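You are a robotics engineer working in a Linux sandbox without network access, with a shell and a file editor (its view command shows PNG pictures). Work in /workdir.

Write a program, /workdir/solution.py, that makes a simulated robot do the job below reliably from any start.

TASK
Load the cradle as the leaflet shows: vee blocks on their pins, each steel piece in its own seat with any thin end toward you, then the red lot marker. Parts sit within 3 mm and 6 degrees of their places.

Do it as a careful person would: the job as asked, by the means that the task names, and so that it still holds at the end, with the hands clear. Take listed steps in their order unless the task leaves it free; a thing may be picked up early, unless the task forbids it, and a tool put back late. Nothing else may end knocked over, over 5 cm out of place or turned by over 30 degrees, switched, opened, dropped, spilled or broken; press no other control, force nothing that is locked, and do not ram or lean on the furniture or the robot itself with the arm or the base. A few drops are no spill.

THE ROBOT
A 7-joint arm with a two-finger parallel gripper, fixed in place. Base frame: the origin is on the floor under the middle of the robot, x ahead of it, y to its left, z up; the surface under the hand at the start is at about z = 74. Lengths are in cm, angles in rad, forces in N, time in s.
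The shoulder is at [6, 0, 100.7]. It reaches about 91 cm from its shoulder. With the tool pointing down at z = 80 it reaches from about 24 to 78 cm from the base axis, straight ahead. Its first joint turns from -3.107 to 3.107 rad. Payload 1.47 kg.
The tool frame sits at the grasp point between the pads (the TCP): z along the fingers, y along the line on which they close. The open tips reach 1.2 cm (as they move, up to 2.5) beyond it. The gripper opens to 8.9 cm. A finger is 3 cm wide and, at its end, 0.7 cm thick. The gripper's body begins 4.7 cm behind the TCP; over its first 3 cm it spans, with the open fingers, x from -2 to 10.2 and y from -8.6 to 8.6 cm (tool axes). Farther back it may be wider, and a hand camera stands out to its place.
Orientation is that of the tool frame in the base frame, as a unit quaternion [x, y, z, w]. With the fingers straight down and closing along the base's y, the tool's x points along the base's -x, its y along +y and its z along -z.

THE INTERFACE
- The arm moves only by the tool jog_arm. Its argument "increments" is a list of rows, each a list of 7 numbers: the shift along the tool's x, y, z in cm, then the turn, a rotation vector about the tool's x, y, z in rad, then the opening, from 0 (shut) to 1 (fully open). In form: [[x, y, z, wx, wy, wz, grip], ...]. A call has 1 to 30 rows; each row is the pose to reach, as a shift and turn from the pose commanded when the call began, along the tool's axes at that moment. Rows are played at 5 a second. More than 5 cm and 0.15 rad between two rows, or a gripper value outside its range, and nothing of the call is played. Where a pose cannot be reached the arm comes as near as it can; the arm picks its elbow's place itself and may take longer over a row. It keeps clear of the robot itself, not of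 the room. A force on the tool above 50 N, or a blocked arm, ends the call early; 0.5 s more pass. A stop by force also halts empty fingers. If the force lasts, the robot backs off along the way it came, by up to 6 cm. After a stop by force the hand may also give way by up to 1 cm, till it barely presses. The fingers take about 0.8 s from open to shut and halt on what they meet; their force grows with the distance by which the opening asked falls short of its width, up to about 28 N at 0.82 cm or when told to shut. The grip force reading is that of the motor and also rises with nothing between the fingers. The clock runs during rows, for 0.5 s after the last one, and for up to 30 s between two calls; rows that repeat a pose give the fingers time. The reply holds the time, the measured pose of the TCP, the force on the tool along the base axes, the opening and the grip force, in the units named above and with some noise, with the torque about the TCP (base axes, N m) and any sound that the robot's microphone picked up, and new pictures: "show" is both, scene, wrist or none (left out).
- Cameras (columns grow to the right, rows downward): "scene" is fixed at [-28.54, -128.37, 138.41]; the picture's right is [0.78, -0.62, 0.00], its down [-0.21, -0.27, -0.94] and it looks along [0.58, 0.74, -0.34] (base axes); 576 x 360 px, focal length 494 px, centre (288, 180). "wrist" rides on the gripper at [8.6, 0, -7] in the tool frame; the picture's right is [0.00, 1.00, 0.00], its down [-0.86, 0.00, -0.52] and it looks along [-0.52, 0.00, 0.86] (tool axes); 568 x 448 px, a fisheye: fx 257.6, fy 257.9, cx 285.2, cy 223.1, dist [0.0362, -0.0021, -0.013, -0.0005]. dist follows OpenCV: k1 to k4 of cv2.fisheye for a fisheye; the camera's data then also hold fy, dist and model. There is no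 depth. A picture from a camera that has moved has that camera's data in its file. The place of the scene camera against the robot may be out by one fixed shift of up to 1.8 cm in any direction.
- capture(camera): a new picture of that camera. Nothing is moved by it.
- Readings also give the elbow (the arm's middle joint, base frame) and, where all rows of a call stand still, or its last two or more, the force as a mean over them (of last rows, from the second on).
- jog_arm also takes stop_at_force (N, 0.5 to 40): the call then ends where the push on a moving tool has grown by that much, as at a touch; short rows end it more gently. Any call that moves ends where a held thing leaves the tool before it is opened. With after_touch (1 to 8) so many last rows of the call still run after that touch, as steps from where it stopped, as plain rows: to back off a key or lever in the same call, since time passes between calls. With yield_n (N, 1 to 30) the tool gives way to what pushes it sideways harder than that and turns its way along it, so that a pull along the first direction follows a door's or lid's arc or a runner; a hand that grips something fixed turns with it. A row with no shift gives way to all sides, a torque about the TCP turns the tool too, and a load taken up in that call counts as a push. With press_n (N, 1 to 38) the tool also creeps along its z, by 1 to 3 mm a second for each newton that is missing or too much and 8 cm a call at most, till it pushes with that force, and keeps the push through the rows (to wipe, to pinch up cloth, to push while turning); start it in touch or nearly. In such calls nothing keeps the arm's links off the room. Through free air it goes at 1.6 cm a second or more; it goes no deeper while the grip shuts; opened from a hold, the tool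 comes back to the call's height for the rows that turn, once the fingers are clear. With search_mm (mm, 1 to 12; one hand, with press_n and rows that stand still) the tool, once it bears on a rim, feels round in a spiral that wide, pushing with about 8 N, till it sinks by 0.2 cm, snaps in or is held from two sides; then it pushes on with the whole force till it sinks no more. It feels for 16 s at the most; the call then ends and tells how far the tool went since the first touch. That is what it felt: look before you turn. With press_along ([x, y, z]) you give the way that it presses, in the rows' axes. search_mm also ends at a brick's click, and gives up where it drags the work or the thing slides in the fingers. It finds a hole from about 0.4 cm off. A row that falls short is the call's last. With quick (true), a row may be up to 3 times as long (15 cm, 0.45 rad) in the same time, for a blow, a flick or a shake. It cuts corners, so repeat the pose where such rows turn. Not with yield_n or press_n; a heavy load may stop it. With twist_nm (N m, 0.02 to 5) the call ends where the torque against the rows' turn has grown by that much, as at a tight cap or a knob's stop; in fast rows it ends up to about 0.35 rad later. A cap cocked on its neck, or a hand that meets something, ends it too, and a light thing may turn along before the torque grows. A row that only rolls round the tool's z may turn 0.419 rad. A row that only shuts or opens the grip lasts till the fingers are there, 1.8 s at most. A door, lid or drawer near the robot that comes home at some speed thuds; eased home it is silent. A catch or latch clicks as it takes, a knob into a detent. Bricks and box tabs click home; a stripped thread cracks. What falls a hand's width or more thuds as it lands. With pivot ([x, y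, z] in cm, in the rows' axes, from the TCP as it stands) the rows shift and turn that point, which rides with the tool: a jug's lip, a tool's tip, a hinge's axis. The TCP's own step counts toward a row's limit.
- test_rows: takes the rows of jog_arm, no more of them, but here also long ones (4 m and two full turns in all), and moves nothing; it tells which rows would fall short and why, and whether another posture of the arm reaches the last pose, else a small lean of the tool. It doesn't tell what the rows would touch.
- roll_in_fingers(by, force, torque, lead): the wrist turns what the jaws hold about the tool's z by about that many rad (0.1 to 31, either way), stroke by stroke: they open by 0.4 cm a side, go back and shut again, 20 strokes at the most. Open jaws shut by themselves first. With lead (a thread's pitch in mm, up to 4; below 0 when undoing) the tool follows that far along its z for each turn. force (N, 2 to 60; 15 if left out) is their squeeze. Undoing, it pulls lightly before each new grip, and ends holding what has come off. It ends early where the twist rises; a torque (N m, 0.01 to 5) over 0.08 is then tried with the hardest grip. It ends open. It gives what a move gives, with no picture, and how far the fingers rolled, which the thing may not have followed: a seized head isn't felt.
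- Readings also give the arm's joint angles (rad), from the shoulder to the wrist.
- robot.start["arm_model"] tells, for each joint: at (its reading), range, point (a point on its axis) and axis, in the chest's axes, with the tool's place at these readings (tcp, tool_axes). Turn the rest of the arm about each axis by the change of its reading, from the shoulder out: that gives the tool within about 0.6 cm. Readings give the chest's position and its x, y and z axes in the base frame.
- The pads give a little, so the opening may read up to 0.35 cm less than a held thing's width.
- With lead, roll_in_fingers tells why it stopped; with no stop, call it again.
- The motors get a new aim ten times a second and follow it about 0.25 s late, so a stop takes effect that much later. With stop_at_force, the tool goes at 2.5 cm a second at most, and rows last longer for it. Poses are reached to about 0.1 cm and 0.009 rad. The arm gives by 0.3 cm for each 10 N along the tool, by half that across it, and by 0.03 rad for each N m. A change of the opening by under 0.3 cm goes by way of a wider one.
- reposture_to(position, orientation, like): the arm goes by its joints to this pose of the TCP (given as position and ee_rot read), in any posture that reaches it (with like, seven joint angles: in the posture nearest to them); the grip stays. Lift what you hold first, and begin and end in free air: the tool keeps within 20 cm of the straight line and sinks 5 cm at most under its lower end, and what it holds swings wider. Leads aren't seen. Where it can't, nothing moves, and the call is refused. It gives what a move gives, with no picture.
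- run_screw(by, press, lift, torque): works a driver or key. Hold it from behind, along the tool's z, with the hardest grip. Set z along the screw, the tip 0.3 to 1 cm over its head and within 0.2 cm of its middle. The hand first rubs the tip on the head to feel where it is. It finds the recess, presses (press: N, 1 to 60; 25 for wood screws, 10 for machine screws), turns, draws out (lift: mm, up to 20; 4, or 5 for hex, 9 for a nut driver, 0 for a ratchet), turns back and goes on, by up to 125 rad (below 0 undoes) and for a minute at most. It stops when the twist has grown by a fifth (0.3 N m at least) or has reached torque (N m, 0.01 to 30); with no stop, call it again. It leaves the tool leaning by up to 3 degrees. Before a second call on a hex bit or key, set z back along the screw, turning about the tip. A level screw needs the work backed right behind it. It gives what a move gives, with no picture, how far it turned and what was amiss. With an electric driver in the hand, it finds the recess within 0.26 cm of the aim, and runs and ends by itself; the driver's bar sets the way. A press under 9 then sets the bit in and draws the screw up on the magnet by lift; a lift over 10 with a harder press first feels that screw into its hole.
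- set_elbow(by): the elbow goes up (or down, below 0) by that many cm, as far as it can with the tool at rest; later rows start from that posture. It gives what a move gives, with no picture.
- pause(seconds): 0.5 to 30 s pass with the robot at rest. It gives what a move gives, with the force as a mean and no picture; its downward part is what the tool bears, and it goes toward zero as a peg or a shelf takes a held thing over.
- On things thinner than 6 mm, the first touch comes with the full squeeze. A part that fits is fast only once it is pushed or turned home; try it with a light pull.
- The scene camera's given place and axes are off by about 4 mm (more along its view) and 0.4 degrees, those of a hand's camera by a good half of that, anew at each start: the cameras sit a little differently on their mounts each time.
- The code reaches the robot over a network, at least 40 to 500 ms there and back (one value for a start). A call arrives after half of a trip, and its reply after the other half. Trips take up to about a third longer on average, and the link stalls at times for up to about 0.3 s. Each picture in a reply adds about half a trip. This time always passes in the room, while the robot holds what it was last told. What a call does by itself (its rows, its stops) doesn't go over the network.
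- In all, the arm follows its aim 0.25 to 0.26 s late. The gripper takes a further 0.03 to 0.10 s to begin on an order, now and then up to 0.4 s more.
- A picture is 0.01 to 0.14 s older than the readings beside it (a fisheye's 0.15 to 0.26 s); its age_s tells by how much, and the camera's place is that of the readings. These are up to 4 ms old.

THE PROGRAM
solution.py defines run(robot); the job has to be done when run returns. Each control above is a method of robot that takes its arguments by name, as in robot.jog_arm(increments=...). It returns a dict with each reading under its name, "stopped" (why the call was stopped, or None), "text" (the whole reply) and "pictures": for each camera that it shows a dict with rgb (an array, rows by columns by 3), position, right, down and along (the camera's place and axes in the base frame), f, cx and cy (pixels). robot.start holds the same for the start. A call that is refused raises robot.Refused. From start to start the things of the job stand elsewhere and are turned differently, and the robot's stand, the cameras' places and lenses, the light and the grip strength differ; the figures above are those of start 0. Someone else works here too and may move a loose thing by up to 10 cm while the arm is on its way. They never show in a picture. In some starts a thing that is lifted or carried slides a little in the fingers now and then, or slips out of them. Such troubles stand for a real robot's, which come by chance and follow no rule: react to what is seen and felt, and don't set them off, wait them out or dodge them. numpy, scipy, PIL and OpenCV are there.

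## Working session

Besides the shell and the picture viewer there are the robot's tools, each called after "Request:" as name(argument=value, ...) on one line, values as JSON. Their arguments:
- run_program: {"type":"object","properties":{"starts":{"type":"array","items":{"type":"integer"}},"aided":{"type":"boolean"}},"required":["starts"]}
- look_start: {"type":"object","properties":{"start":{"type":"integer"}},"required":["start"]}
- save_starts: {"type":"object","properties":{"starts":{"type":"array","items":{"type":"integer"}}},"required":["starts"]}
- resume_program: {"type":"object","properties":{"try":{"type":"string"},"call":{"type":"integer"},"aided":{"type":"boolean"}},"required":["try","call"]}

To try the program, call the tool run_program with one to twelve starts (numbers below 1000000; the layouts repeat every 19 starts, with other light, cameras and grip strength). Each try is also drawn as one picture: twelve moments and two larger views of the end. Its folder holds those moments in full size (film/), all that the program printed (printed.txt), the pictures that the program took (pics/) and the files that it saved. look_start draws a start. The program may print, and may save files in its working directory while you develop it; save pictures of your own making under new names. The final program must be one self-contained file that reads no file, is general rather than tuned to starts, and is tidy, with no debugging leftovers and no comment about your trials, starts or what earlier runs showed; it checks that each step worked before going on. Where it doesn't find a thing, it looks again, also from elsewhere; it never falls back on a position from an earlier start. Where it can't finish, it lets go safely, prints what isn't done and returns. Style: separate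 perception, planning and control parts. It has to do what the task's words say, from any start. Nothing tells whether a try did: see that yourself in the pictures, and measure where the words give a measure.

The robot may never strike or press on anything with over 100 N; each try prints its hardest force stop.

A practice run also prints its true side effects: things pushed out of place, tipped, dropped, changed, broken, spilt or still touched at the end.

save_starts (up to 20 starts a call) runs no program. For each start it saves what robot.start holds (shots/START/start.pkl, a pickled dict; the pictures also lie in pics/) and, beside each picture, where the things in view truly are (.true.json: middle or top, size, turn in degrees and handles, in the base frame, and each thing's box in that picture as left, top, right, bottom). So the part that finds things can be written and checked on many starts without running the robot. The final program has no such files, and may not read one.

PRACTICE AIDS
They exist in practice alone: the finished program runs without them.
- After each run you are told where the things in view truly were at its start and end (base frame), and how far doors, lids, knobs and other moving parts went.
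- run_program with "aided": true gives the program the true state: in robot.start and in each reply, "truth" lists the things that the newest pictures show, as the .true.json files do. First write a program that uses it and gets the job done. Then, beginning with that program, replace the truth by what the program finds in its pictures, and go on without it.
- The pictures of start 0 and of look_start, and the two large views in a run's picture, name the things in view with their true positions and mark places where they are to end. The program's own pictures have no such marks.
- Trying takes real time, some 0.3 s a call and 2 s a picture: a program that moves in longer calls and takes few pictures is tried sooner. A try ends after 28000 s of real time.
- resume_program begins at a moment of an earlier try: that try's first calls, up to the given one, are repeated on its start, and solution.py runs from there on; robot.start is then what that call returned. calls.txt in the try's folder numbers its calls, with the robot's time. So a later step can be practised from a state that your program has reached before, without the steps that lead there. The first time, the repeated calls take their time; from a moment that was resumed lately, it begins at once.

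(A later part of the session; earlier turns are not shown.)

```bash
cd /workdir && cat src/5_job.py
```

```text
# =============================================================================
# The job
# =============================================================================

BENCH_HEIGHT = 74.0
SURVEY = ((-10, -36), (6, -33), (-8, -12), (-8, 8), (6, 30), (-10, 32))  # camera places around the cradle
ATTEMPTS = 14


class Job:
    def __init__(self, robot):
        self.arm, self.scene = Arm(robot), None
        self.load, self.grasp = None, None  # the held part, in the tool frame, and how it was taken
        self.handled = None  # where a part was last moved to or lost
        self.failed_grasps, self.used_spots, self.searches = [], [], 0

    # --- moving and looking ---

    def go(self, goal, look=False):
        arm = self.arm
        path = plan_path(self.scene, arm.aim, arm.twist, goal, max(arm.grip, arm.opening), self.load)
        if path is None:
            raise Mishap("no clear path")
        return arm.follow(path, look)

    def unwind(self):
        """The elbow creeps aside from move to move; bring it back before a joint meets its stop."""
        arm = self.arm
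        if abs(arm.joints[2]) > 0.6:
            high = from_polar(to_polar(arm.tool)[0], 46, BENCH_HEIGHT + 32, 0, 0, np.clip(arm.twist, -1.5, 1.5))
            with suppress(Mishap):
                self.go(high)
            if arm.tool.p[2] > BENCH_HEIGHT + 15:
                arm.raise_elbow(high)
            log("unwound", arm.tool.p - high.p, turn_vector(arm.tool.R @ high.R.T), arm.joints)

    def look_from(self, eye, twist=0.0):
        """The View from a place, or from as near to it as the hand gets."""
        self.arm.grip = FULLY_OPEN
        try:
            return self.go(viewpoint(self.scene, eye, twist), look=True)
        except Mishap:
            log("!! look fell short")
            return self.arm.look()

    def look_over_bench(self):
        """Pictures of the whole bench, each time from somewhat other places."""
        shift = 5 * np.sin([2.0 * self.searches, 1.3 * self.searches])
        self.searches += 1
        return [self.look_from(self.scene.cradle.pose.apply([*(place + shift), 30])) for place in SURVEY]

    def look_at_cradle(self):
        places = (((-3, 15, 21), np.pi / 2), ((7, 0, 21), 0), ((-5, 0, 22), 0), ((3, -15, 21), -np.pi / 2))
        return [self.look_from(self.scene.cradle.pose.apply(eye), twist) for eye, twist in places]

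    def locate_cradle(self):
        arm = self.arm
        for radius, bearing in product((42, 52), (-0.1, 0.6, -0.7)):
            view = self.go(from_polar(bearing, radius, 100 + radius / 4, 0, -0.45, 0), look=True)
            arm.camera.bench_tint = bench_tint(view, BENCH_HEIGHT)
            cradle = find_cradle([view], BENCH_HEIGHT)
            if cradle:
                self.scene = Scene(cradle)
                self.scene.find_furniture([view])
                return view
        raise Mishap("the cradle is not in sight")

    def feel_height(self):
        """Correct the cradle's height by a light touch of the shut fingers on its bare end bar."""
        arm, cradle = self.arm, self.scene.cradle
        touch = Pose(cradle.pose.apply([0, -BAR_Y, RAIL_TOP + finger_reach(0)]), cradle.pose.R @ DOWN)
        arm.grip = 0.3
        self.go(touch.shifted(3.5 * Z))
        arm.probe(-2.3 * Z, 4, 0.4)
        if arm.probe(-2.5 * Z, 2.5, 0.1) and abs(arm.tool.p[2] - touch.p[2]) < 1.3:
            cradle.pose = cradle.pose.shifted((arm.tool.p[2] - touch.p[2]) * Z)
            log("touch", arm.tool.p - touch.p)
        arm.move(arm.aim.shifted(3 * Z))

    def survey(self):
        """Find all things, and learn from them how the camera sits on the hand."""
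        wide = [self.locate_cradle()] + self.look_over_bench()
        scene, camera = self.scene, self.arm.camera
        scene.find_furniture(wide)
        views = wide + self.look_at_cradle()
        scene.cradle = fit(scene.cradle, views, [], ON_BENCH, COARSE + FINE)
        self.feel_height()
        calibrate(camera, views, [scene.cradle], [], COARSE + FINE)
        scene.find_furniture(wide)
        scene.find_parts(wide)
        standing = [scene.cradle] + [b for b in scene.loose if b.kind in BLOCKS and b.pose.R[2, 2] > 0.9999]
        calibrate(camera, views, standing, [b for b in scene.screens() if b not in standing], FINE)
        log("survey", scene.cradle.pose.p, camera.error, [k.name for k in scene.missing()])

    def search(self, kind):
        """Look for missing parts: first where one was last handled, then all over the bench."""
        scene, views = self.scene, []
        if self.handled is not None:
            spot = np.r_[self.handled[:2], scene.height + 24]
            views = [self.look_from(spot + offset) for offset in ring(7, 0, 3)]
            scene.refresh(views, spot - 24 * Z)
            scene.find_parts(views, (2.5, 5))
        if kind in scene.missing():
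            views += self.look_over_bench()
            scene.find_furniture(views)
            scene.find_parts(views, (0, 2.5, 5))

    # --- picking up ---

    def choose(self, seat):
        """The Grasp to make next for a seat. A part that was dropped or set aside is taken before any other."""
        scene = self.scene
        near = scene.place(seat).p if self.handled is None else self.handled
        parts = sorted((b for b in scene.loose if b.kind is seat.kind), key=lambda b: np.linalg.norm(b.middle - near))
        if not parts:
            raise Mishap("none is in sight")
        grasp = plan_pick(scene, parts if self.handled is None else parts[:1], seat, self.failed_grasps)
        if grasp is None:
            scene.loose.remove(parts[0])
            self.handled = None
            raise Mishap("it cannot be grasped where it lies")
        return grasp

    def approach(self, grasp):
        """Hover over a part, measure it from close by and return the Grasp planned anew."""
        arm, scene, part = self.arm, self.scene, grasp.part
        self.handled = part.middle
        hover = grasp.tool @ Pose(-STAND_OFF * Z)
        stops = [hover]
        if part.kind in RODS or not lies_flat(part, scene.height):
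            sides = (hover.shifted(2 * Z) @ Pose([-2, side, 0]) for side in (-7, 7))
            stops = [tool for tool in sides if is_free(scene, tool, FULLY_OPEN)] + stops
        arm.grip = FULLY_OPEN if is_free(scene, hover, FULLY_OPEN) else grasp.opening
        views = [self.go(tool, look=True) for tool in stops]
        part = scene.measure(part, views)
        scene.refresh(views[-1:], self.handled, but=part)
        if part is None:
            raise Mishap("it is no longer where it was seen")
        grasp = plan_grasp(scene, part, grasp.seat, self.failed_grasps, keep=grasp.tool)
        if grasp is None:
            raise Mishap("it cannot be grasped where it lies")
        log("grasp", part.kind.name, round(grasp.cost, 1), to_polar(grasp.tool), grasp.opening, round(grasp.width, 2), "at", scene.cradle.pose.local(part.middle).round(1), "up", part.pose.R[2], "in", grasp.load and grasp.load.middle)
        return grasp

    def line_up(self, grasp):
        arm = self.arm
        self.failed_grasps.append(grasp.tool)
        arm.grip = grasp.opening
        if np.linalg.norm(grasp.tool.R - arm.aim.R) > 0.3:
            self.go(grasp.tool @ Pose(-STAND_OFF * Z))
        above = grasp.tool @ Pose(-4.5 * Z)
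        arm.move(above)
        arm.settle(above, 0.1 if grasp.cost > EASY else 0.3)

    def pick(self, grasp):
        arm, scene = self.arm, self.scene
        self.line_up(grasp)
        arm.probe(grasp.tool.p - arm.tool.p, 6, 0.45)
        if grasp.tool.local(arm.tool.p)[2] < -0.45:
            log("short", grasp.tool.local(arm.tool.p))
            raise Mishap("the fingers met something on the way down")
        part, view = grasp.part, arm.look()
        if shows_enough(view, part, scene.screens(part)):
            part = scene.measure(part, [view])
        if part is None or np.linalg.norm(part.middle - grasp.part.middle) > 1.1:
            raise Mishap("it is not between the fingers")
        scene.loose.remove(part)
        self.pinch(grasp, squeezed(part, arm.tool, grasp.load))

    def pinch(self, grasp, load):
        arm = self.arm
        arm.set_fingers(0)
        log("shut", arm.opening, arm.reply["contact_force"], grasp.tool.local(arm.tool.p), arm.joints)
        if not -0.4 < arm.opening - grasp.width < 0.25:
            raise Mishap("the fingers did not shut squarely on it")
        self.load, self.grasp = load, grasp

    # --- putting down ---

    def holds(self):
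        return self.load is not None and self.arm.opening > self.grasp.width - 0.6

    def check_load(self, view, least=0.3):
        """Measure how the held part sits in the fingers now."""
        score, body = measure_held(Body(self.load.kind, view.tool @ self.load.pose), view, self.scene.screens())
        if not self.holds() or score < least:
            raise Mishap("it has slipped in the fingers")
        self.load, self.failed_grasps = in_tool(body, view.tool), []

    def try_lift(self):
        """Lift a rod a little, and put it back if it swings down in the fingers."""
        arm, before, start = self.arm, self.load, self.arm.aim
        failed = self.failed_grasps
        self.check_load(arm.move(start.shifted(3.5 * Z), look=True), 0.0)
        if misfit(self.load, before.pose)[1] > 0.3:
            arm.probe(-3.5 * Z, 5, 0.3)
            self.leave(Body(before.kind, start @ before.pose), self.grasp.width + 1.0)
            self.failed_grasps = failed + failed[-1:]
            raise Mishap("it swings in the fingers")

    def let_go(self, opening):
        """Open the fingers, draw back and return the View from there."""
        self.arm.set_fingers(opening)
        self.load, self.handled = None, self.arm.tool.p
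        return self.arm.move(self.arm.aim.shifted(3 * Z) @ Pose(-3 * Z), look=True)

    def leave(self, part, opening):
        """Let go of a part that stays loose, and note where it lies."""
        view = self.let_go(opening)
        self.scene.loose.append(part)
        self.scene.measure(part, [view])

    def tow(self, shift):
        """Draw a rod along by its raised end, slide the fingers back around it and pinch it at its centre of mass."""
        arm, start, kind = self.arm, self.arm.aim, self.load.kind
        arm.probe(TOW_RISE * Z, 15, 0.4)
        arm.probe(start.R @ shift, 10, 0.3)
        log("tow", arm.tool.p - start.p, arm.opening, arm.reply["stopped"])
        arm.probe((start.p[2] - arm.aim.p[2]) * Z, 6, 0.25)
        log("laid", arm.tool.p - start.p, arm.opening, arm.reply["contact_force"])
        self.load, load = None, Body(kind, self.load.pose.shifted(shift))
        arm.set_fingers(max(self.grasp.width, diameter(kind)) + 0.7)
        arm.slide(start.shifted((arm.aim.p[2] - start.p[2]) * Z), 8, 0.3)
        arm.probe(0.6 * (start.p[2] - arm.aim.p[2]) * Z, 6, 0.3)
        self.pinch(self.grasp._replace(width=diameter(kind), load=load), load)

    def shove(self, grasp):
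        """Set the shut fingers on a part's back and roll or drag it aside."""
        arm = self.arm
        self.line_up(grasp)
        arm.probe(-3.6 * Z, 4, 0.45)
        if not arm.probe(-1.8 * Z, 2.5, 0.1) or abs(arm.tool.p[2] - grasp.tool.p[2]) > 0.8:
            raise Mishap("the fingers did not come down on its back")
        log("touch", arm.tool.p - grasp.tool.p, arm.reply["contact_force"])
        arm.rub(grasp.release.tool.p - grasp.tool.p)
        log("rolled", arm.tool.p - grasp.release.tool.p, arm.reply["contact_force"], arm.reply["stopped"])
        arm.move(arm.aim.shifted(4 * Z))
        self.scene.loose.remove(grasp.part)
        self.handled = arm.tool.p

    def park(self):
        """Set the held part down on a free spot, to take it anew."""
        arm, scene = self.arm, self.scene
        for checked in (False, True):
            spots, width = parking_spots(scene), self.grasp.width
            spots.sort(key=lambda spot: sum(np.linalg.norm(spot - used) < 8 for used in self.used_spots) // 2)
            release = plan_parking(scene, self.load, width, spots) or plan_parking(scene, self.grasp.load, width, spots)
            if release is None:
                raise Mishap("there is no room to set it down")
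            drop = 3 + scene.height - release.tool.apply(self.load.corners)[:, 2].min()
            view = self.go(release.tool.shifted(max(drop, 3) * Z), look=not checked)
            if view:
                self.check_load(view, 0.0)
        arm.slide(release.tool.shifted(-1.5 * Z), 8 if self.load.kind in RODS else 5, 0.3)
        log("park", round(release.cost, 1), to_polar(release.tool), arm.tool.p - release.tool.p)
        spot = np.r_[arm.tool.apply(self.load.middle)[:2], scene.height]
        self.used_spots.append(spot)
        self.leave(resting(self.load.kind, release.tool.R @ self.load.pose.R, spot), release.opening)

    def lower_into(self, seat):
        """Bring the held part down in its seat. Returns the Release, or None if it did not go home."""
        arm, scene = self.arm, self.scene
        lift = (max(seat.pin, 0.9) + 0.5) * Z
        for _ in range(4):
            release = plan_seating(scene, self.load, self.grasp.width, seat)
            if release is None:
                break
            self.check_load(self.go(release.tool.shifted(lift + 1.3 * Z), look=True))
            release = plan_seating(scene, self.load, self.grasp.width, seat)
            if release is None or np.linalg.norm(release.tool.R - arm.aim.R) > 0.15:
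                continue
            arm.move(release.tool.shifted(lift))
            arm.settle(release.tool.shifted(lift), 0.09)
            arm.probe(-lift - 0.8 * Z, 8, 0.2)
            log("down", arm.tool.p - release.tool.p, arm.joints)
            if seat.pin and arm.tool.p[2] - release.tool.p[2] > 0.3 and self.holds():
                arm.feel_for_pins()
                log("felt", arm.tool.p - release.tool.p)
            if not self.holds():
                raise Mishap("it has slipped out of the fingers")
            if arm.tool.p[2] - release.tool.p[2] < (0.45 if seat.pin else 0.8) and self.is_home(seat):
                return release
        return None

    def is_home(self, seat):
        """Look at the held part where it rests; a steel piece is shifted along its vees if need be."""
        arm, place = self.arm, self.scene.place(seat)
        for _ in range(3):
            score, body = measure_seated(seat.kind, place, [arm.look()], self.scene.screens())
            error = place.p - body.pose.p
            log("home", round(score, 2), -error)
            if seat.pin or score < 0.3 or np.linalg.norm(error) < 0.08:
                break
            over = arm.aim.shifted(0.5 * Z + 0.85 * error)
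            arm.follow([arm.aim.shifted(0.5 * Z), over, over])
            arm.settle(over, 0.09)
            arm.probe(-1.1 * Z, 5, 0.2)
        return score > 0.3 and np.linalg.norm(error) < 0.35

    def confirm(self, seat, views, tolerance):
        """Record what the views show of a seat; True if its part sits well."""
        scene, place = self.scene, self.scene.place(seat)
        scene.seated.pop(seat, None)
        score, body = measure_seated(seat.kind, place, views, scene.screens())
        shift, angle = misfit(body, place); log("confirm", seat.name, round(score, 2), body.pose.p - place.p, round(angle, 3), "BAD" * int(score < 0.5 or shift > 0.2 or angle > 0.05))
        if score > 0.4 and sits_well(body, place, tolerance + 0.07 * bool(seat.pin)):
            scene.seated[seat] = body
        elif score > LIKELY:
            scene.loose.append(body)
        if seat not in scene.seated:
            self.handled = place.p
        return seat in scene.seated

    def fill(self, seat):
        grasp = self.approach(self.choose(seat))
        if grasp.load is None:
            return self.shove(grasp)
        self.pick(grasp)
        if to_balance(grasp.load) is not None:
            self.tow(to_balance(grasp.load))
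        if grasp.part.kind in RODS and grasp.cost > EASY:
            self.try_lift()
        release = grasp.seat and self.lower_into(seat)
        if not release:
            self.park()
        elif self.confirm(seat, [self.let_go(release.opening)], 0.19):
            self.handled, self.used_spots = None, []

    def inspect(self):
        """Check the seated parts again from several sides; a piece that lies well vouches for its blocks."""
        scene, views, sound = self.scene, self.look_at_cradle(), set()
        for seat in reversed(SEATS):
            if seat in scene.seated and seat.pose.p[1] not in sound:
                if self.confirm(seat, views, 0.21) and seat.kind in RODS:
                    sound.add(seat.pose.p[1])

    # --- the whole ---

    def free_hand(self):
        """After a mishap: set down whatever is held and draw the hand back."""
        arm = self.arm
        if self.load and arm.opening > 1.0:
            try:
                return self.park()
            except Mishap:
                if self.load:
                    arm.probe((self.scene.height - arm.tool.p[2]) * Z, 5, 0.4)
        if self.load:
            self.load, self.handled = None, arm.tool.p
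        if arm.grip == 0:
            arm.set_fingers(arm.opening + 1.0)
        if self.scene and arm.tool.p[2] < self.scene.height + 11:
            arm.move(arm.aim.shifted(2 * Z) @ Pose(-4 * Z))

    def undone(self):
        return [seat for seat in SEATS if not self.scene or seat not in self.scene.seated]

    def take_stock(self):
        """After trouble near the cradle, check what it holds; then look for the next part if it is not known."""
        scene = self.scene
        if self.handled is not None and scene.cradle.distance(np.r_[self.handled[:2], scene.height][None])[0] < 10:
            self.inspect()
        for kind in [seat.kind for seat in self.undone()[:1]]:
            if kind in scene.missing() and (self.handled is not None or all(b.kind is not kind for b in scene.loose)):
                self.search(kind)
        scene.adopt_pinned()

    def step(self):
        """Do the next thing that is due; True once all is seen to be in place."""
        self.unwind()
        if self.scene is None:
            self.survey()
        self.take_stock()
        for seat in self.undone()[:1]:
            self.fill(seat)
            if all(other.stage > seat.stage for other in self.undone()):
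                self.inspect()
        return not self.undone()

    def run(self):
        attempts, troubled = Counter(), False
        while True:
            task = next((f"{seat.kind.name} for {seat.name}" for seat in self.undone()), "final check")
            attempts[task] += 1
            log("==", task, self.arm.reply["time"])
            try:
                if troubled:
                    self.free_hand()
                troubled = False
                if attempts[task] <= ATTEMPTS and self.step():
                    print("The cradle is loaded.")
                    return
            except (Mishap, self.arm.robot.Refused) as mishap:
                print(f"{task}: {mishap}")
                troubled = True
            if attempts[task] > ATTEMPTS:
                break
        print("Not done:", ", ".join(f"{seat.kind.name} for {seat.name}" for seat in self.undone()) or task)


def run(robot):
    Job(robot).run()
```

```bash
cd /workdir && for s in 0 9; do echo "### $s"; grep -n '!!\|FORCE\|SOUND\| park \|rolled' runs/026_start$s/log.txt | cut -c1-150; done
```

```text
### 0
38:[28] !! dropped on purpose far pins 4 [  0.12 -12.5   14.  ]
82:[67] !! none is in sight
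85:[73] !! none is in sight
89:[79] !! none is in sight
102:[90] park 0.0 [ 0.49 47.17 77.47  0.   -0.02  0.03] [0.06 0.06 0.02]
108:[94] !! it is no longer where it was seen
204:[154] !! dropped on purpose seat 5 [ -8.66 -20.59  14.  ]
232:[175]   SOUND thud
233:[175] !! dropped on purpose the end pin [-6.18 19.97 15.  ]
254:[191] !! The cradle is loaded.
### 9
62:[43] !! dropped on purpose near pins 2 [-0.54 12.5  14.  ]
74:[52] !! stopped in row 8: the held thing left the tool
86:[61] !! stopped in row 8: the held thing left the tool
98:[71] park 0.0 [ 0.27 55.39 76.87  0.   -0.01  0.26] [ 0.02  0.01 -0.01]
105:[74] !! stopped in row 15: the held thing left the tool
111:[79] !! stopped in row 7: the held thing left the tool
118:[85] park 12.1 [ 0.26 55.99 76.72  0.2  -0.05 -1.83] [-0.04  0.03  0.01]
222:[151] !! dropped on purpose seat 5 [ -0.46 -30.68  14.  ]
242:[167]   SOUND thud
243:[167] !! dropped on purpose the end pin [-6.97 17.85 15.  ]
264:[183] !! The cradle is loaded.
```

```bash
cd /workdir && cat src/0_models.py src/4_control.py
```

```text
"""Load the cradle as its leaflet shows: vee blocks, steel pieces, lot marker.

The file has five parts: models of the things, perception, planning, control and
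the job that ties them together. Lengths are in cm, angles in rad, forces in N.
"""
from collections import Counter, namedtuple
from contextlib import suppress
from copy import copy
from functools import lru_cache
from itertools import product

import cv2
import numpy as np
from scipy.spatial import ConvexHull
from scipy.spatial.transform import Rotation

# =============================================================================
# Models: poses, solids, and the shapes of the things and of the hand
# =============================================================================

X, Y, Z = np.eye(3)


def unit(v):
    return v / (np.linalg.norm(v, axis=-1, keepdims=True) + 1e-12)


def turn(rotation_vector):
    return Rotation.from_rotvec(rotation_vector).as_matrix()


def turn_vector(matrix):
    return Rotation.from_matrix(matrix).as_rotvec()


def angle_between(a, b):
    return np.arctan2(np.linalg.norm(np.cross(a, b)), np.dot(a, b))


def swing(a, b):
    """The shortest rotation vector that takes direction a to direction b."""
    return unit(np.cross(a, b)) * angle_between(a, b)


def ramp(value, low, high):
    """0 at low, 1 at high, and level beyond them."""
    return np.clip((value - low) / (high - low), 0, 1)


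def grid(*axes):
    return np.stack(np.meshgrid(*axes, indexing="ij"), -1)


class Pose:
    """A rigid transform: position p and rotation matrix R."""

    def __init__(self, p=(0, 0, 0), R=np.eye(3)):
        self.p, self.R = np.array(p, float), np.array(R, float)

    def __matmul__(self, other):
        return Pose(self.apply(other.p), self.R @ other.R)

    def inverse(self):
        return Pose(-self.p @ self.R, self.R.T)

    def apply(self, points):
        return np.asarray(points, float) @ self.R.T + self.p

    def local(self, points):
        return (np.asarray(points, float) - self.p) @ self.R

    def shifted(self, by):
        return Pose(self.p + by, self.R)

    def turned(self, rotation_vector, about=None):
        R, about = turn(rotation_vector), self.p if about is None else about
        return Pose(about + R @ (self.p - about), R @ self.R)


def line_points(a, b, spacing):
    """Points spread along a segment, with their directions."""
    a, b = np.array(a, float), np.array(b, float)
    count = max(1, int(np.linalg.norm(b - a) / spacing))
    steps = (np.arange(count)[:, None] + 0.5) / count
    return np.hstack([a + steps * (b - a), np.tile(unit(b - a), (count, 1))])


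def box(xs, ys, zs):
    return np.array(list(product(xs, ys, zs)), float)


def ring(radius, z, count=16):
    angles = np.arange(count) * 2 * np.pi / count
    return np.c_[radius * np.cos(angles), radius * np.sin(angles), np.full(count, z)]


def drum(z0, z1, radius, count=16):
    return np.vstack([ring(radius, z0, count), ring(radius, z1, count)])


def prism_edges(corners, depth, spacing):
    """Edge points of a polygon that is drawn out along the vector depth."""
    corners = np.array(corners, float)
    segments = []
    for a, b in zip(corners, np.roll(corners, -1, 0)):
        segments += [(a, b), (a + depth, b + depth), (a, a + depth)]
    return np.vstack([line_points(a, b, spacing) for a, b in segments])


class Solid:
    """A union of convex pieces, with points on its sharp edges."""

    def __init__(self, pieces, edges=np.zeros((0, 6)), steps=()):
        self.pieces, self.edges, self.steps = pieces, edges, steps
        self.corners = np.vstack(pieces)
        self.middle = (self.corners.min(0) + self.corners.max(0)) / 2
        self.radius = np.linalg.norm(self.corners - self.middle, axis=1).max()
        faces = [np.unique(ConvexHull(piece).equations.round(5), axis=0) for piece in pieces]
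        most = max(map(len, faces))
        faces = np.array([np.resize(f, (most, 4)) for f in faces], np.float32).transpose(1, 0, 2)
        self.normals, self.offsets = faces[..., :3], faces[..., 3:]

    @classmethod
    def turned(cls, steps, spacing=0.4):
        """A round part along z; each step is (from, to, radius)."""
        circles = []
        for z0, z1, radius in steps:
            for z in (z0, z1):
                points = ring(radius, z, int(2 * np.pi * radius / (0.6 * spacing)))
                circles.append(np.hstack([points, unit(np.cross(Z, points))]))
        return cls([drum(*step) for step in steps], np.vstack(circles), steps)

    def distance(self, points):
        """Signed distance of points from the surface; it never overestimates."""
        return (self.normals @ points.T.astype(np.float32) + self.offsets).max(0).min(0)

    def first_hit(self, origin, directions, grow=0.0):
        """Where rays enter the solid, in lengths of their directions; inf for a miss."""
        slope = self.normals @ directions.T.astype(np.float32)
        height = self.normals @ origin[:, None].astype(np.float32) + self.offsets - np.float32(grow)
        with np.errstate(divide="ignore", invalid="ignore"):
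            at = -height / slope
        enter = np.where(slope < 0, at, 0).max(0)
        leave = np.where(slope >= 0, at, np.inf).min(0)
        return np.where(enter < leave, enter, np.inf).min(0)

    def outline(self, eye):
        """Edge points seen from eye, their outward directions and which are silhouette."""
        edges = [self.edges]
        away = np.hypot(eye[0], eye[1])
        for z0, z1, radius in self.steps:
            for side in (-1, 1) if away > radius else ():
                angle = np.arctan2(eye[1], eye[0]) + side * np.arccos(radius / away)
                foot = radius * np.array([np.cos(angle), np.sin(angle), 0])
                edges.append(line_points(foot + z0 * Z, foot + z1 * Z, 0.35))
        edges = np.vstack(edges)
        edges = edges[self.first_hit(eye, edges[:, :3] - eye, -0.02) > 1]
        points = edges[:, :3]
        across = unit(np.cross(edges[:, 3:], points - eye))
        ahead, behind = (np.isinf(self.first_hit(eye, points + s * across - eye)) for s in (0.06, -0.06))
        across[behind] *= -1
        keep = ~(ahead & behind)
        return points[keep], across[keep], (ahead | behind)[keep]


PIN_HOLES = np.array([(-1.25, 0, 0), (1.25, 0, 0)])  # in the foot of a block


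def vee_block(height):
    """A block with its origin in the middle of its foot, long along x."""
    half, flat, notch = 2.2, 1.85, height - 1.05
    profile = [(-half, 0), (half, 0), (half, height), (flat, height),
               (0, notch), (-flat, height), (-half, height)]
    wing = [(-0.5, 0), (half, 0), (half, height), (flat, height), (0, notch), (-0.5, notch - 0.3)]
    pieces = [np.array([(side * x, y, z) for x, z in wing for y in (-1, 1)]) for side in (-1, 1)]
    return Solid(pieces, prism_edges([(x, -1, z) for x, z in profile], 2 * Y, 0.28))


# The cradle's frame lies on the bench under its middle: x away from the robot, y to the left.
RAIL_X, RAIL_TOP, BAR_Y, BAR_HALF = 4.2, 2.4, 17.0, 1.15
SEAT_YS = (12.4, 6.2, 0.0, -6.2, -12.4)
PIN_HEIGHT, MARKER_PIN_HEIGHT = 1.0, 1.6


def cradle_solid():
    x0, x1, y0, y1 = RAIL_X - BAR_HALF, RAIL_X + BAR_HALF, BAR_Y - BAR_HALF, BAR_Y + BAR_HALF
    pieces = [box((s * x0, s * x1), (-y1, y1), (0, RAIL_TOP)) for s in (-1, 1)]
    pieces += [box((-x1, x1), (s * y0, s * y1), (0, RAIL_TOP)) for s in (-1, 1)]
    rims = [[(-x, -y, 0), (x, -y, 0), (x, y, 0), (-x, y, 0)] for x, y in ((x0, y0), (x1, y1))]
    return Solid(pieces, np.vstack([prism_edges(rim, RAIL_TOP * Z, 0.6) for rim in rims]))


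def fittings_solid():
    """The cradle's pins and bolt tabs."""
    pieces = [box((x - 0.3, x + 0.3), (-14, 14), (0, RAIL_TOP + PIN_HEIGHT)) for x in (-RAIL_X, RAIL_X)]
    pieces += [box((x - 1.1, x + 1.1), (y - 1, y + 1), (0, 0.9)) for x in (-3.6, 3.6) for y in (-19.2, 19.2)]
    return Solid(pieces + [box((-0.4, 0.4), (BAR_Y - 0.4, BAR_Y + 0.4), (0, RAIL_TOP + MARKER_PIN_HEIGHT))])


def board_solid():
    """The wooden tray of the steel pieces: a plate and two ribs with five shallow notches."""
    length, width, plate, notch, crest = 15.7, 7.2, 0.6, 1.38, 1.9
    pieces = [box((-length, length), (-width, width), (0, plate))]
    for x, y in product(np.linspace(-15.5, 15.5, 6), (-3, 3)):
        ends = np.clip([x - 3.1, x + 3.1], -length, length)
        pieces.append(np.vstack([box(ends, (y - 0.6, y + 0.6), (0, notch)), box([x], (y - 0.6, y + 0.6), [crest])]))
    rim = np.array([(-length, -width, 0), (length, -width, 0), (length, width, 0), (-length, width, 0)])
    return Solid(pieces, prism_edges(rim, plate * Z, 0.8))


def leaflet_solid():
    """The leaflet on its stand, with the origin in the middle of its lower edge."""
    sheet = [(0, -21, 0), (0, 21, 0), (13.9, 21, 26.5), (13.9, -21, 26.5)]
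    edges = [line_points(a, b, 1.0) for a, b in zip(sheet, np.roll(sheet, 1, 0))]
    return Solid([np.vstack([sheet, box([19.3], (-21, 21), [0])])], np.vstack(edges))


Kind = namedtuple("Kind", "name colour solid")
LOW = Kind("low vee block", "blue", vee_block(2.6))
HIGH = Kind("high vee block", "yellow", vee_block(3.29))
MARKER = Kind("lot marker", "red", Solid.turned([(0, 3.0, 1.3), (3.0, 4.25, 0.85)]))
DARK = Kind("dark round blank", "steel", Solid.turned([(-6.42, 6.42, 1.4)]))
BRIGHT = Kind("bright round blank", "steel", Solid.turned([(-6.14, 6.14, 1.3)]))
STEPPED = Kind("rusty stepped blank", "rust", Solid.turned([(-6.42, 2.7, 1.5), (2.7, 6.46, 0.9)]))
SHAFT = Kind("flanged shaft", "steel", Solid.turned([(-6.6, -5.85, 1.7), (-5.85, 5.5, 1.2), (5.5, 6.62, 1.0)]))
CRADLE = Kind("cradle", "steel", cradle_solid())
FITTINGS = Kind("pins and tabs", "steel", fittings_solid())
BOARD = Kind("board", "wood", board_solid())
LEAFLET = Kind("leaflet", "paper", leaflet_solid())
BLOCKS, POLISHED = (LOW, HIGH), (DARK, BRIGHT, SHAFT)
RODS = POLISHED + (STEPPED,)


class Body:
    """A thing of some kind at some pose."""

    def __init__(self, kind, pose):
        self.kind, self.solid, self.pose = kind, kind.solid, pose

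    @property
    def middle(self):
        return self.pose.apply(self.solid.middle)

    @property
    def corners(self):
        return self.pose.apply(self.solid.corners)

    def distance(self, points):
        return self.solid.distance(self.pose.local(points))

    def first_hit(self, origin, directions, grow=0.0):
        return self.solid.first_hit(self.pose.local(origin), directions @ self.pose.R, grow)


Seat = namedtuple("Seat", "stage name kind pose pin")


def leaflet_seats():
    """Each part's place in the cradle's frame, in the leaflet's order. Thin ends are at a rod's +z."""
    rods = (DARK, BRIGHT, STEPPED, STEPPED, SHAFT)
    blocks, pieces = [], []
    for (rail, x), (index, y) in product((("far", RAIL_X), ("near", -RAIL_X)), enumerate(SEAT_YS)):
        kind = HIGH if rail == "near" and rods[index] is STEPPED else LOW
        blocks.append(Seat(1, f"{rail} pins {index + 1}", kind, Pose([x, y, RAIL_TOP], turn(np.pi / 2 * Z)), PIN_HEIGHT))
    for index, (kind, y) in enumerate(zip(rods, SEAT_YS)):
        height = RAIL_TOP + 1.5 + diameter(kind) / 2 / np.cos(np.pi / 6)
        pieces.append(Seat(2, f"seat {index + 1}", kind, Pose([0.15 * (kind is SHAFT), y, height], turn(-np.pi / 2 * Y)), 0))
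    marker = Seat(3, "the end pin", MARKER, Pose([0, BAR_Y, RAIL_TOP]), MARKER_PIN_HEIGHT)
    return sorted(blocks, key=lambda seat: seat.kind is HIGH) + pieces + [marker]


def diameter(kind):
    """The diameter of a round part's longest step."""
    return 2 * max(kind.solid.steps, key=lambda step: step[1] - step[0])[2]


def balance_point(kind):
    """Where a round part's centre of mass lies along its axis."""
    z0, z1, radius = np.transpose(kind.solid.steps)
    return np.average((z0 + z1) / 2, weights=(z1 - z0) * radius ** 2)


def misfit(body, pose):
    """By how many cm and rad a body is off a pose, its symmetries aside."""
    shift = np.linalg.norm(body.middle - pose.apply(body.solid.middle))
    tilt, yaw = (angle_between(body.pose.R[:, axis], pose.R[:, axis]) for axis in (2, 0))
    if body.kind in (DARK, BRIGHT):
        tilt = min(tilt, np.pi - tilt)
    return shift, max(tilt, min(yaw, np.pi - yaw) * (body.kind in BLOCKS))


def sits_well(body, place, tolerance):
    shift, angle = misfit(body, place)
    return shift < tolerance and angle < 0.09


SEATS = leaflet_seats()


def resting(kind, R, spot):
    """A body turned by R that rests on a level surface with its middle over spot."""
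    offsets = (kind.solid.corners - kind.solid.middle) @ R.T
    return Body(kind, Pose(spot - offsets[:, 2].min() * Z - R @ kind.solid.middle, R))


def lies_flat(body, height):
    """Whether a body rests squarely on a level surface at that height."""
    return abs(body.corners[:, 2].min() - height) < 0.1 and np.abs(body.pose.R[2]).max() > 0.9999


def finger_reach(opening):
    """How far the fingertips stand beyond the TCP; they move on an arc."""
    return np.interp(opening, [0, 2.2, 4.5, 6.7, 8.9], [2.5, 2.5, 2.35, 1.95, 1.25])


def finger_boxes(opening):
    """Tip, pad and knuckle of both fingers in the tool frame."""
    inner, tip = opening / 2, finger_reach(opening)
    sections = ((1.5, 0.7, 0.0, 0.6), (1.5, 1.45, 0.6, 4.2), (1.7, 2.7, 4.2, 7.2))
    return [box((-half, half), (side * inner, side * (inner + thick)), (tip - far, tip - near))
            for side in (-1, 1) for half, thick, near, far in sections]


# =============================================================================
# Control: moving the arm and the fingers
# =============================================================================


class Mishap(Exception):
    """A step did not go as planned."""


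class Arm:
    """Plays tool poses on the robot and keeps track of the pose that was last commanded."""

    def __init__(self, robot):
        self.robot = robot
        self._read(robot.start)
        self.camera = Camera(robot.start["pictures"]["wrist"], self.tool)
        self.aim, self.grip = self.tool, FULLY_OPEN

    def _read(self, reply):
        self.reply, self.opening, self.joints = reply, reply["opening"], reply["joint angles"]
        self.tool = Pose(reply["position"], Rotation.from_quat(reply["ee_rot"]).as_matrix())

    @property
    def twist(self):
        return -self.joints[6]

    def _play(self, poses, **options):
        """One call of the robot; True if it ran to its end."""
        rows = [np.r_[self.aim.local(pose.p), turn_vector(self.aim.R.T @ pose.R), self.grip / FULLY_OPEN].tolist()
                for pose in poses]
        self._read(self.robot.jog_arm(increments=rows, **options))
        goal, stopped = poses[-1], bool(self.reply["stopped"])
        off_place = stopped or np.linalg.norm(self.tool.p - goal.p) > 1.0
        off_angle = np.linalg.norm(turn_vector(self.tool.R @ goal.R.T)) > (0.006 if stopped else 0.035)
        if (off_angle or np.linalg.norm(self.tool.p - goal.p) > 0.5) and "as much as" not in str(self.reply["stopped"]) and "left" not in str(self.reply["stopped"]): log("  off", self.tool.p - goal.p, turn_vector(self.tool.R @ goal.R.T), self.opening, (self.reply["stopped"] or str(self.joints))[:70])
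        self.aim = Pose(self.tool.p if off_place else goal.p, self.tool.R if off_angle else goal.R)
        return not (off_place or off_angle)

    def follow(self, path, look=False):
        """Move through free air; with look, return the View from the end of the path."""
        path = path + path[-1:] * look
        while path:
            poses, path = path[:24], path[24:]
            if not self._play(poses, **({"show": "wrist"} if look and not path else {})):
                raise Mishap((self.reply["stopped"] or "a move fell short").split(";")[0])
        if np.linalg.norm(self.tool.p - self.aim.p) > 0.4:  # in free air the tool is where it is commanded
            self.aim = Pose(self.tool.p, self.aim.R)
        return View(self.reply["pictures"]["wrist"], self.camera, self.tool, self.opening) if look else None

    def look(self):
        return self.follow([self.aim], look=True)

    def move(self, goal, look=False):
        return self.follow(straight(self.aim, goal, 2.0) + [goal], look)

    def settle(self, goal, tolerance):
        """Correct the aim till the measured position is over the goal's."""
        for _ in range(4):
            error = goal.p - self.tool.p
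            if np.linalg.norm(error[:2]) < tolerance and abs(error[2]) < 0.2:
                break
            self.move(self.aim.shifted(0.8 * error))

    def slide(self, goal, force, step):
        """Move straight to the goal or till something pushes back; True if something did."""
        step = max(step, np.linalg.norm(goal.p - self.aim.p) / 28)
        return not self._play(straight(self.aim, goal, step), stop_at_force=force)

    def probe(self, shift, force, step):
        return self.slide(self.aim.shifted(shift), force, step)

    def feel_for_pins(self):
        """Press down lightly and spiral till the held part sinks; a last touch takes the strain off the arm."""
        if not self._play([self.aim] * 5, press_n=9, search_mm=5, press_along=(-Z @ self.aim.R).tolist()):
            log("  text", self.reply["text"][-160:].replace("\n", " "))
        if not self.reply["stopped"]:
            self.probe(-0.8 * Z, 2, 0.1)

    def rub(self, shift):
        """Move along a surface that the fingertips touch, pressing lightly on it."""
        self._play([self.aim] * 5 + straight(self.aim, self.aim.shifted(shift), 0.2), press_n=5)
        self.probe(-0.5 * Z, 2, 0.1)

    def set_fingers(self, opening):
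        self.grip = min(opening, FULLY_OPEN)
        return self._play([self.aim] * 3)

    def raise_elbow(self, goal):
        """Go by the joints to an upright pose in free air, with the elbow right over the shoulder."""
        bearing, *_, twist = to_polar(goal)
        self._read(self.robot.reposture_to(position=goal.p.tolist(), orientation=Rotation.from_matrix(goal.R).as_quat().tolist(),
                                           like=[bearing, 0, 0, 1.8, 0, 1.4, -twist]))
        self.aim = goal if np.linalg.norm(self.tool.p - goal.p) < 0.4 else self.tool
```

```bash
cd /workdir && cat src/1_percept.py
```

```text
# =============================================================================
# Perception: pictures, colours, and the fitting of models to edges
# =============================================================================


class Camera:
    """What is learnt about the hand camera during a run."""

    def __init__(self, picture, tool):
        U, _, V = np.linalg.svd(np.array([picture["right"], picture["down"], picture["along"]]).T)
        self.mount = tool.inverse() @ Pose(picture["position"], U @ V)
        self.error = np.zeros(10)  # shift, turn, focal length, centre, edge bias
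        self.bench_tint = None


class View:
    """One picture of the hand camera."""

    def __init__(self, picture, camera, tool, opening):
        self.picture, self.camera, self.tool, self.opening = picture, camera, tool, opening
        self.rgb = cv2.GaussianBlur(picture["rgb"].astype(np.float32), (0, 0), 0.6)
        self.apply_calibration()
        self.usable = self._free_of_hand()
        self._evidence = {}

    def apply_calibration(self):
        picture, error = self.picture, self.camera.error
        self.pose = self.tool @ self.camera.mount @ Pose(error[:3], turn(error[3:6]))
        self.focal = np.array([picture["f"], picture["fy"]]) * (1 + error[6])
        self.centre = np.array([picture["cx"], picture["cy"]]) + error[7:9]

    def _distortion(self, angle):
        return np.polyval([*self.picture["dist"][::-1], 1], np.minimum(angle, 1.3) ** 2)

    def project(self, points):
        q = self.pose.local(points)
        off_axis = np.hypot(q[..., 0], q[..., 1]) + 1e-9
        angle = np.arctan2(off_axis, q[..., 2])
        return q[..., :2] * (angle * self._distortion(angle) / off_axis)[..., None] * self.focal + self.centre

    def mask(self, pieces, grow=0):
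        """The pixels that convex pieces cover, widened by some pixels."""
        mask = np.zeros(self.rgb.shape[:2], np.uint8)
        for corners in pieces:
            sights = unit(corners - self.pose.p)
            axes = turn(swing(Z, sights.mean(0) + 1e-6))
            flat = sights @ axes
            if flat[:, 2].min() < 0.05 or (sights @ self.pose.R[:, 2]).max() < 0.3:
                continue
            rim = corners[cv2.convexHull((flat[:, :2] / flat[:, 2:]).astype(np.float32), returnPoints=False)[:, 0]]
            rim = np.linspace(rim, np.roll(rim, -1, 0), 10, endpoint=False, axis=1).reshape(-1, 3)
            cv2.fillPoly(mask, [np.round(self.project(rim) * 8).astype(np.int32)], 1, shift=3)
        return cv2.dilate(mask, disc(grow)) > 0

    def cover(self, bodies, grow=0):
        return self.mask([b.pose.apply(piece) for b in bodies for piece in b.solid.pieces], grow)

    def _free_of_hand(self):
        rows, columns = np.indices(self.rgb.shape[:2])
        across, down = (columns - self.centre[0]) / self.focal[0], (rows - self.centre[1]) / self.focal[1]
        fingers = self.mask([self.tool.apply(b) for b in finger_boxes(self.opening)], 4)
        linkage = (down > 0.44) & (np.abs(across) > 0.055 * self.opening)
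        return (np.hypot(across, down) < 1.08) & (down < 0.63) & ~fingers & ~linkage

    def chroma(self):
        """Log ratios of red and of blue to green."""
        logs = np.log(self.rgb + 4)
        return logs[..., ::2] - logs[..., 1:2]

    def evidence(self, colour):
        """For each pixel, from 0 to 1: is it of this material?"""
        if colour not in self._evidence:
            red, blue = np.moveaxis(self.chroma() - self.camera.bench_tint, -1, 0)
            value = COLOURS[colour](red, blue).astype(np.float32)
            if colour == "steel":  # wide glare on the bench and the fringes of blue things look like steel
                glare = cv2.morphologyEx(np.uint8(self.rgb.max(-1) > 248), cv2.MORPH_OPEN, disc(8))
                value *= cv2.dilate(glare | np.uint8(blue - red > 0.58), disc(2)) == 0
                value = np.maximum(value, self._dark_amid_wood() * ramp(np.abs(red - blue), 0.22, 0.14)).astype(np.float32)
            self._evidence[colour] = value
        return self._evidence[colour]

    def _dark_amid_wood(self):
        """Dark pixels with wood on both sides; there steel mirrors the wood and loses its bluish tint."""
        wood = cv2.morphologyEx(np.uint8(self.evidence("wood") > 0.6), cv2.MORPH_OPEN, disc(3))
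        amid = cv2.morphologyEx(wood, cv2.MORPH_CLOSE, np.ones((71, 71), np.uint8))
        return amid * ramp(self.rgb[..., 1] / np.percentile(self.rgb[self.usable, 1], 70), 0.65, 0.5)


COLOURS = {
    "blue": lambda r, b: ramp(b - r, 0.36, 0.66) * ramp(-r - 0.45 * b, 0.0, 0.06),
    "yellow": lambda r, b: ramp(-b - 1.5 * r, 0.15, 0.45),
    "red": lambda r, b: ramp(r + b, 0.25, 0.45) * ramp(r, 0.25, 0.45),
    "rust": lambda r, b: ramp(r + 0.6 * b, 0.1, 0.17) * ramp(r, 0.1, 0.2) * ramp(r + b, 0.42, 0.3),
    "wood": lambda r, b: ramp(r - b, 0.1, 0.22) * ramp(r + 0.6 * b, 0.17, 0.1) * ramp(-b - 1.5 * r, 0.4, 0.2),
    "steel": lambda r, b: ramp(b, 0.035, 0.09) * ramp(b - r, 0.6, 0.4) * ramp(r, 0.2, 0.1),
    "paper": lambda r, b: ramp(np.hypot(1.5 * r, b), 0.05, 0.09),
    "bench": lambda r, b: ramp(np.hypot(1.5 * r, b), 0.09, 0.05),
}


def disc(radius):
    return cv2.getStructuringElement(cv2.MORPH_ELLIPSE, (2 * radius + 1,) * 2)


def sample(image, pixels):
    """Bilinear values of an image at an array of pixel positions; 0 outside."""
    pixels = np.asarray(pixels, np.float32)
    if image.dtype == bool:
        return sample(image.view(np.uint8), np.round(pixels)) > 0
    if pixels.size == 0:
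        return np.zeros(pixels.shape[:-1] + image.shape[2:], image.dtype)
    values = cv2.remap(image, pixels.reshape(len(pixels), -1, 2), None, cv2.INTER_LINEAR)
    return values.reshape(pixels.shape[:-1] + image.shape[2:])


def bench_tint(view, height):
    """The commonest light colour within the arm's reach is that of the bench."""
    pixels = view.project(grid(np.arange(25, 90), np.arange(-60, 60), [height]).reshape(-1, 3))
    rgb = sample(view.rgb, pixels)
    light = sample(view.usable, pixels) & (rgb.max(1) < 250) & (rgb[:, 2] < 1.15 * rgb[:, 0]) & (rgb[:, 1] > 50)
    tints = sample(view.chroma(), pixels)[light]
    seeds = tints[::max(1, len(tints) // 200)]
    tint = seeds[(np.linalg.norm(seeds[:, None] - tints, axis=2) < 0.03).sum(1).argmax()]
    for _ in range(5):
        tint = tints[np.linalg.norm(tints - tint, axis=1) < 0.05].mean(0)
    return tint


def hidden(eye, points, bodies, grow=0.15):
    """Which of the points lie behind or in one of the bodies."""
    rays = points - eye
    sights = unit(rays)
    result = np.zeros(len(points), bool)
    for body in bodies:
        near = np.linalg.norm(np.cross(sights, body.middle - eye), axis=1) < body.solid.radius + grow
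        if near.any():
            result[near] |= body.first_hit(eye, rays[near], grow) < 1
    return result


Trace = namedtuple("Trace", "points pixels normals pull outer")


def trace(view, body, others, by_colour):
    """Where a body's visible edges should lie in a picture; by_colour keeps those that bound its colour.

    pull is how many pixels an edge moves outward for each cm of shift in the base frame.
    """
    eye = body.pose.local(view.pose.p)
    if not sample(view.usable, view.project(body.corners)).any() and body.solid.radius < 10:
        return None
    points, across, outer = body.solid.outline(eye)
    coloured = outer
    if body.kind in RODS:  # their end faces are of another colour
        onto_face = across[:, 2] * (eye[2] - points[:, 2])
        across = np.where((~outer & (onto_face < 0))[:, None], -across, across)
        coloured = np.where(outer, onto_face < 0.5, np.abs(points[:, 2]) > 6)
    if by_colour and body.kind in POLISHED:  # the flanks of polished steel mirror the bench
        points = points * [0.82, 0.82, 1] + 0.25 * body.pose.R[2]
    points, across = body.pose.apply(points), across @ body.pose.R.T
    pixels = view.project(points)
    keep = sample(view.usable, pixels) & (coloured | (not by_colour))
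    keep[keep] = ~hidden(view.pose.p, points[keep], others)
    points, across, outer, pixels = points[keep], across[keep], outer[keep], pixels[keep]
    if len(points) < 4:
        return None
    jacobian = np.stack([(view.project(points + 0.01 * axis) - pixels) / 0.01 for axis in (X, Y, Z)], -1)
    normals = unit(np.einsum("nij,nj->ni", jacobian, np.cross(across, points - view.pose.p)))[:, ::-1] * [1, -1]
    normals *= np.sign(np.einsum("ni,nij,nj->n", normals, jacobian, across))[:, None]
    return Trace(points, pixels, normals, np.einsum("ni,nij->nj", normals, jacobian), outer)


def measure_edges(view, edges, reach, colour=None):
    """How many pixels farther out than traced the picture's edges lie, and how sure each is."""
    pixels, normals, along = edges.pixels, edges.normals, edges.normals[:, ::-1] * [1, -1]
    gap = 3 if colour else 1
    steps = np.arange(-2 * reach - gap, 2 * reach + gap + 1) / 2
    lines = pixels[:, None] + steps[:, None] * normals[:, None]
    image = view.evidence(colour) if colour else view.rgb
    profile = sum(sample(image, lines + side * along[:, None]) for side in (-1, 0, 1)) / 3
    drop = profile[:, :-2 * gap] - profile[:, 2 * gap:]
    if colour:
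        strength, enough = drop, (0.15, 0.5)
    else:
        grey = drop.mean(-1, keepdims=True)
        strength, enough = np.linalg.norm(drop - 0.6 * grey, axis=-1), (1.5, 5.0)
    usable = sample(view.usable, lines)
    strength = strength * (usable[:, :-2 * gap] & usable[:, 2 * gap:])
    before, here, after = strength[:, :-2], strength[:, 1:-1], strength[:, 2:]
    steps = steps[gap + 1:-gap - 1]
    merit = here * (here >= before) * (here > after) * np.exp(-0.5 * (steps / (0.8 * reach)) ** 2)
    best = np.arange(len(pixels)), merit.argmax(1)
    bend = np.minimum(before[best] - 2 * here[best] + after[best], -1e-6)
    offset = steps[best[1]] + 0.25 * np.clip((before[best] - after[best]) / bend, -1, 1)
    return offset, ramp(here[best], *enough) * (merit[best] > 0)


def robust_step(jacobian, offset, weight, noise, prior_offset, prior_spread):
    """One step of a least-squares fit that discounts outliers and respects a prior."""
    stiffness = 1 / np.asarray(prior_spread, float) ** 2
    step = np.zeros(jacobian.shape[1])
    for scale in noise * np.array([4, 2, 1, 1, 1]):
        w = weight / (1 + ((offset - jacobian @ step) / scale) ** 2) ** 2 / (3 * noise) ** 2
        step = np.linalg.solve(jacobian.T @ (w[:, None] * jacobian) + np.diag(stiffness),
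                               jacobian.T @ (w * offset) + stiffness * prior_offset)
    return step


# A stage of a fit: how many pixels to search, by colour or by contrast, and the noise to expect.
COARSE = ((14, True, 4.0), (10, True, 3.0), (6, True, 2.0), (4, True, 1.5))
WIDE = ((9, False, 3.0), (6, False, 2.0), (4, False, 1.4))
FINE = ((3, False, 1.0), (2, False, 0.7), (2, False, 0.6))


def fit(body, views, others, spread, stages, axes=np.eye(3)):
    """The body moved onto its edges; spread is its freedom along and about axes."""
    anchor = body
    for reach, by_colour, noise in stages:
        rows = []
        for view in views:
            e = trace(view, body, others, by_colour)
            if e:
                offset, weight = measure_edges(view, e, reach, by_colour and body.kind.colour)
                offset -= e.outer * view.camera.error[9]
                rows.append(np.c_[e.pull @ axes, np.cross(e.points - body.middle, e.pull) @ axes, offset, weight])
        if not rows:
            break
        rows = np.vstack(rows)
        back = np.r_[(anchor.middle - body.middle) @ axes, turn_vector(anchor.pose.R @ body.pose.R.T) @ axes]
        step = robust_step(rows[:, :6], rows[:, 6], rows[:, 7], noise, back, spread)
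        body = Body(body.kind, body.pose.turned(axes @ step[3:], body.middle).shifted(axes @ step[:3]))
    return body


def calibrate(camera, views, bodies, others, stages):
    """Fit the camera's mounting and the places of bodies that stand at a known height together."""
    spread = np.r_[0.3, 0.3, 0.5, [0.006] * 3, 0.005, 1.0, 1.0, 0.3, [1.0, 1.0, 0.2] * len(bodies)]
    for reach, by_colour, noise in stages:
        rows = []
        for view, (index, body) in product(views, enumerate(bodies)):
            e = trace(view, body, [b for b in bodies + others if b is not body], by_colour)
            if not e:
                continue
            row = np.zeros((len(e.points), len(spread) + 2))
            row[:, 0:3] = -e.pull @ view.pose.R
            row[:, 3:6] = -np.cross(e.points - view.pose.p, e.pull) @ view.pose.R
            row[:, 6] = (e.normals * (e.pixels - view.centre)).sum(1)
            row[:, 7:10] = np.c_[e.normals, e.outer]
            row[:, 10 + 3 * index:13 + 3 * index] = np.c_[e.pull[:, :2], np.cross(e.points - body.pose.p, e.pull)[:, 2]]
            row[:, -2:] = np.transpose(measure_edges(view, e, reach, by_colour and body.kind.colour))
            rows.append(row)
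        rows = np.vstack(rows)
        back = np.r_[-camera.error, np.zeros(len(spread) - 10)]
        step = robust_step(rows[:, :-2], rows[:, -2] - rows[:, 9] * camera.error[9], rows[:, -1], noise, back, spread)
        camera.error = camera.error + step[:10]
        for body, (x, y, yaw) in zip(bodies, step[10:].reshape(-1, 3)):
            body.pose = body.pose.turned(yaw * Z).shifted([x, y, 0])
        for view in views:
            view.apply_calibration()
```

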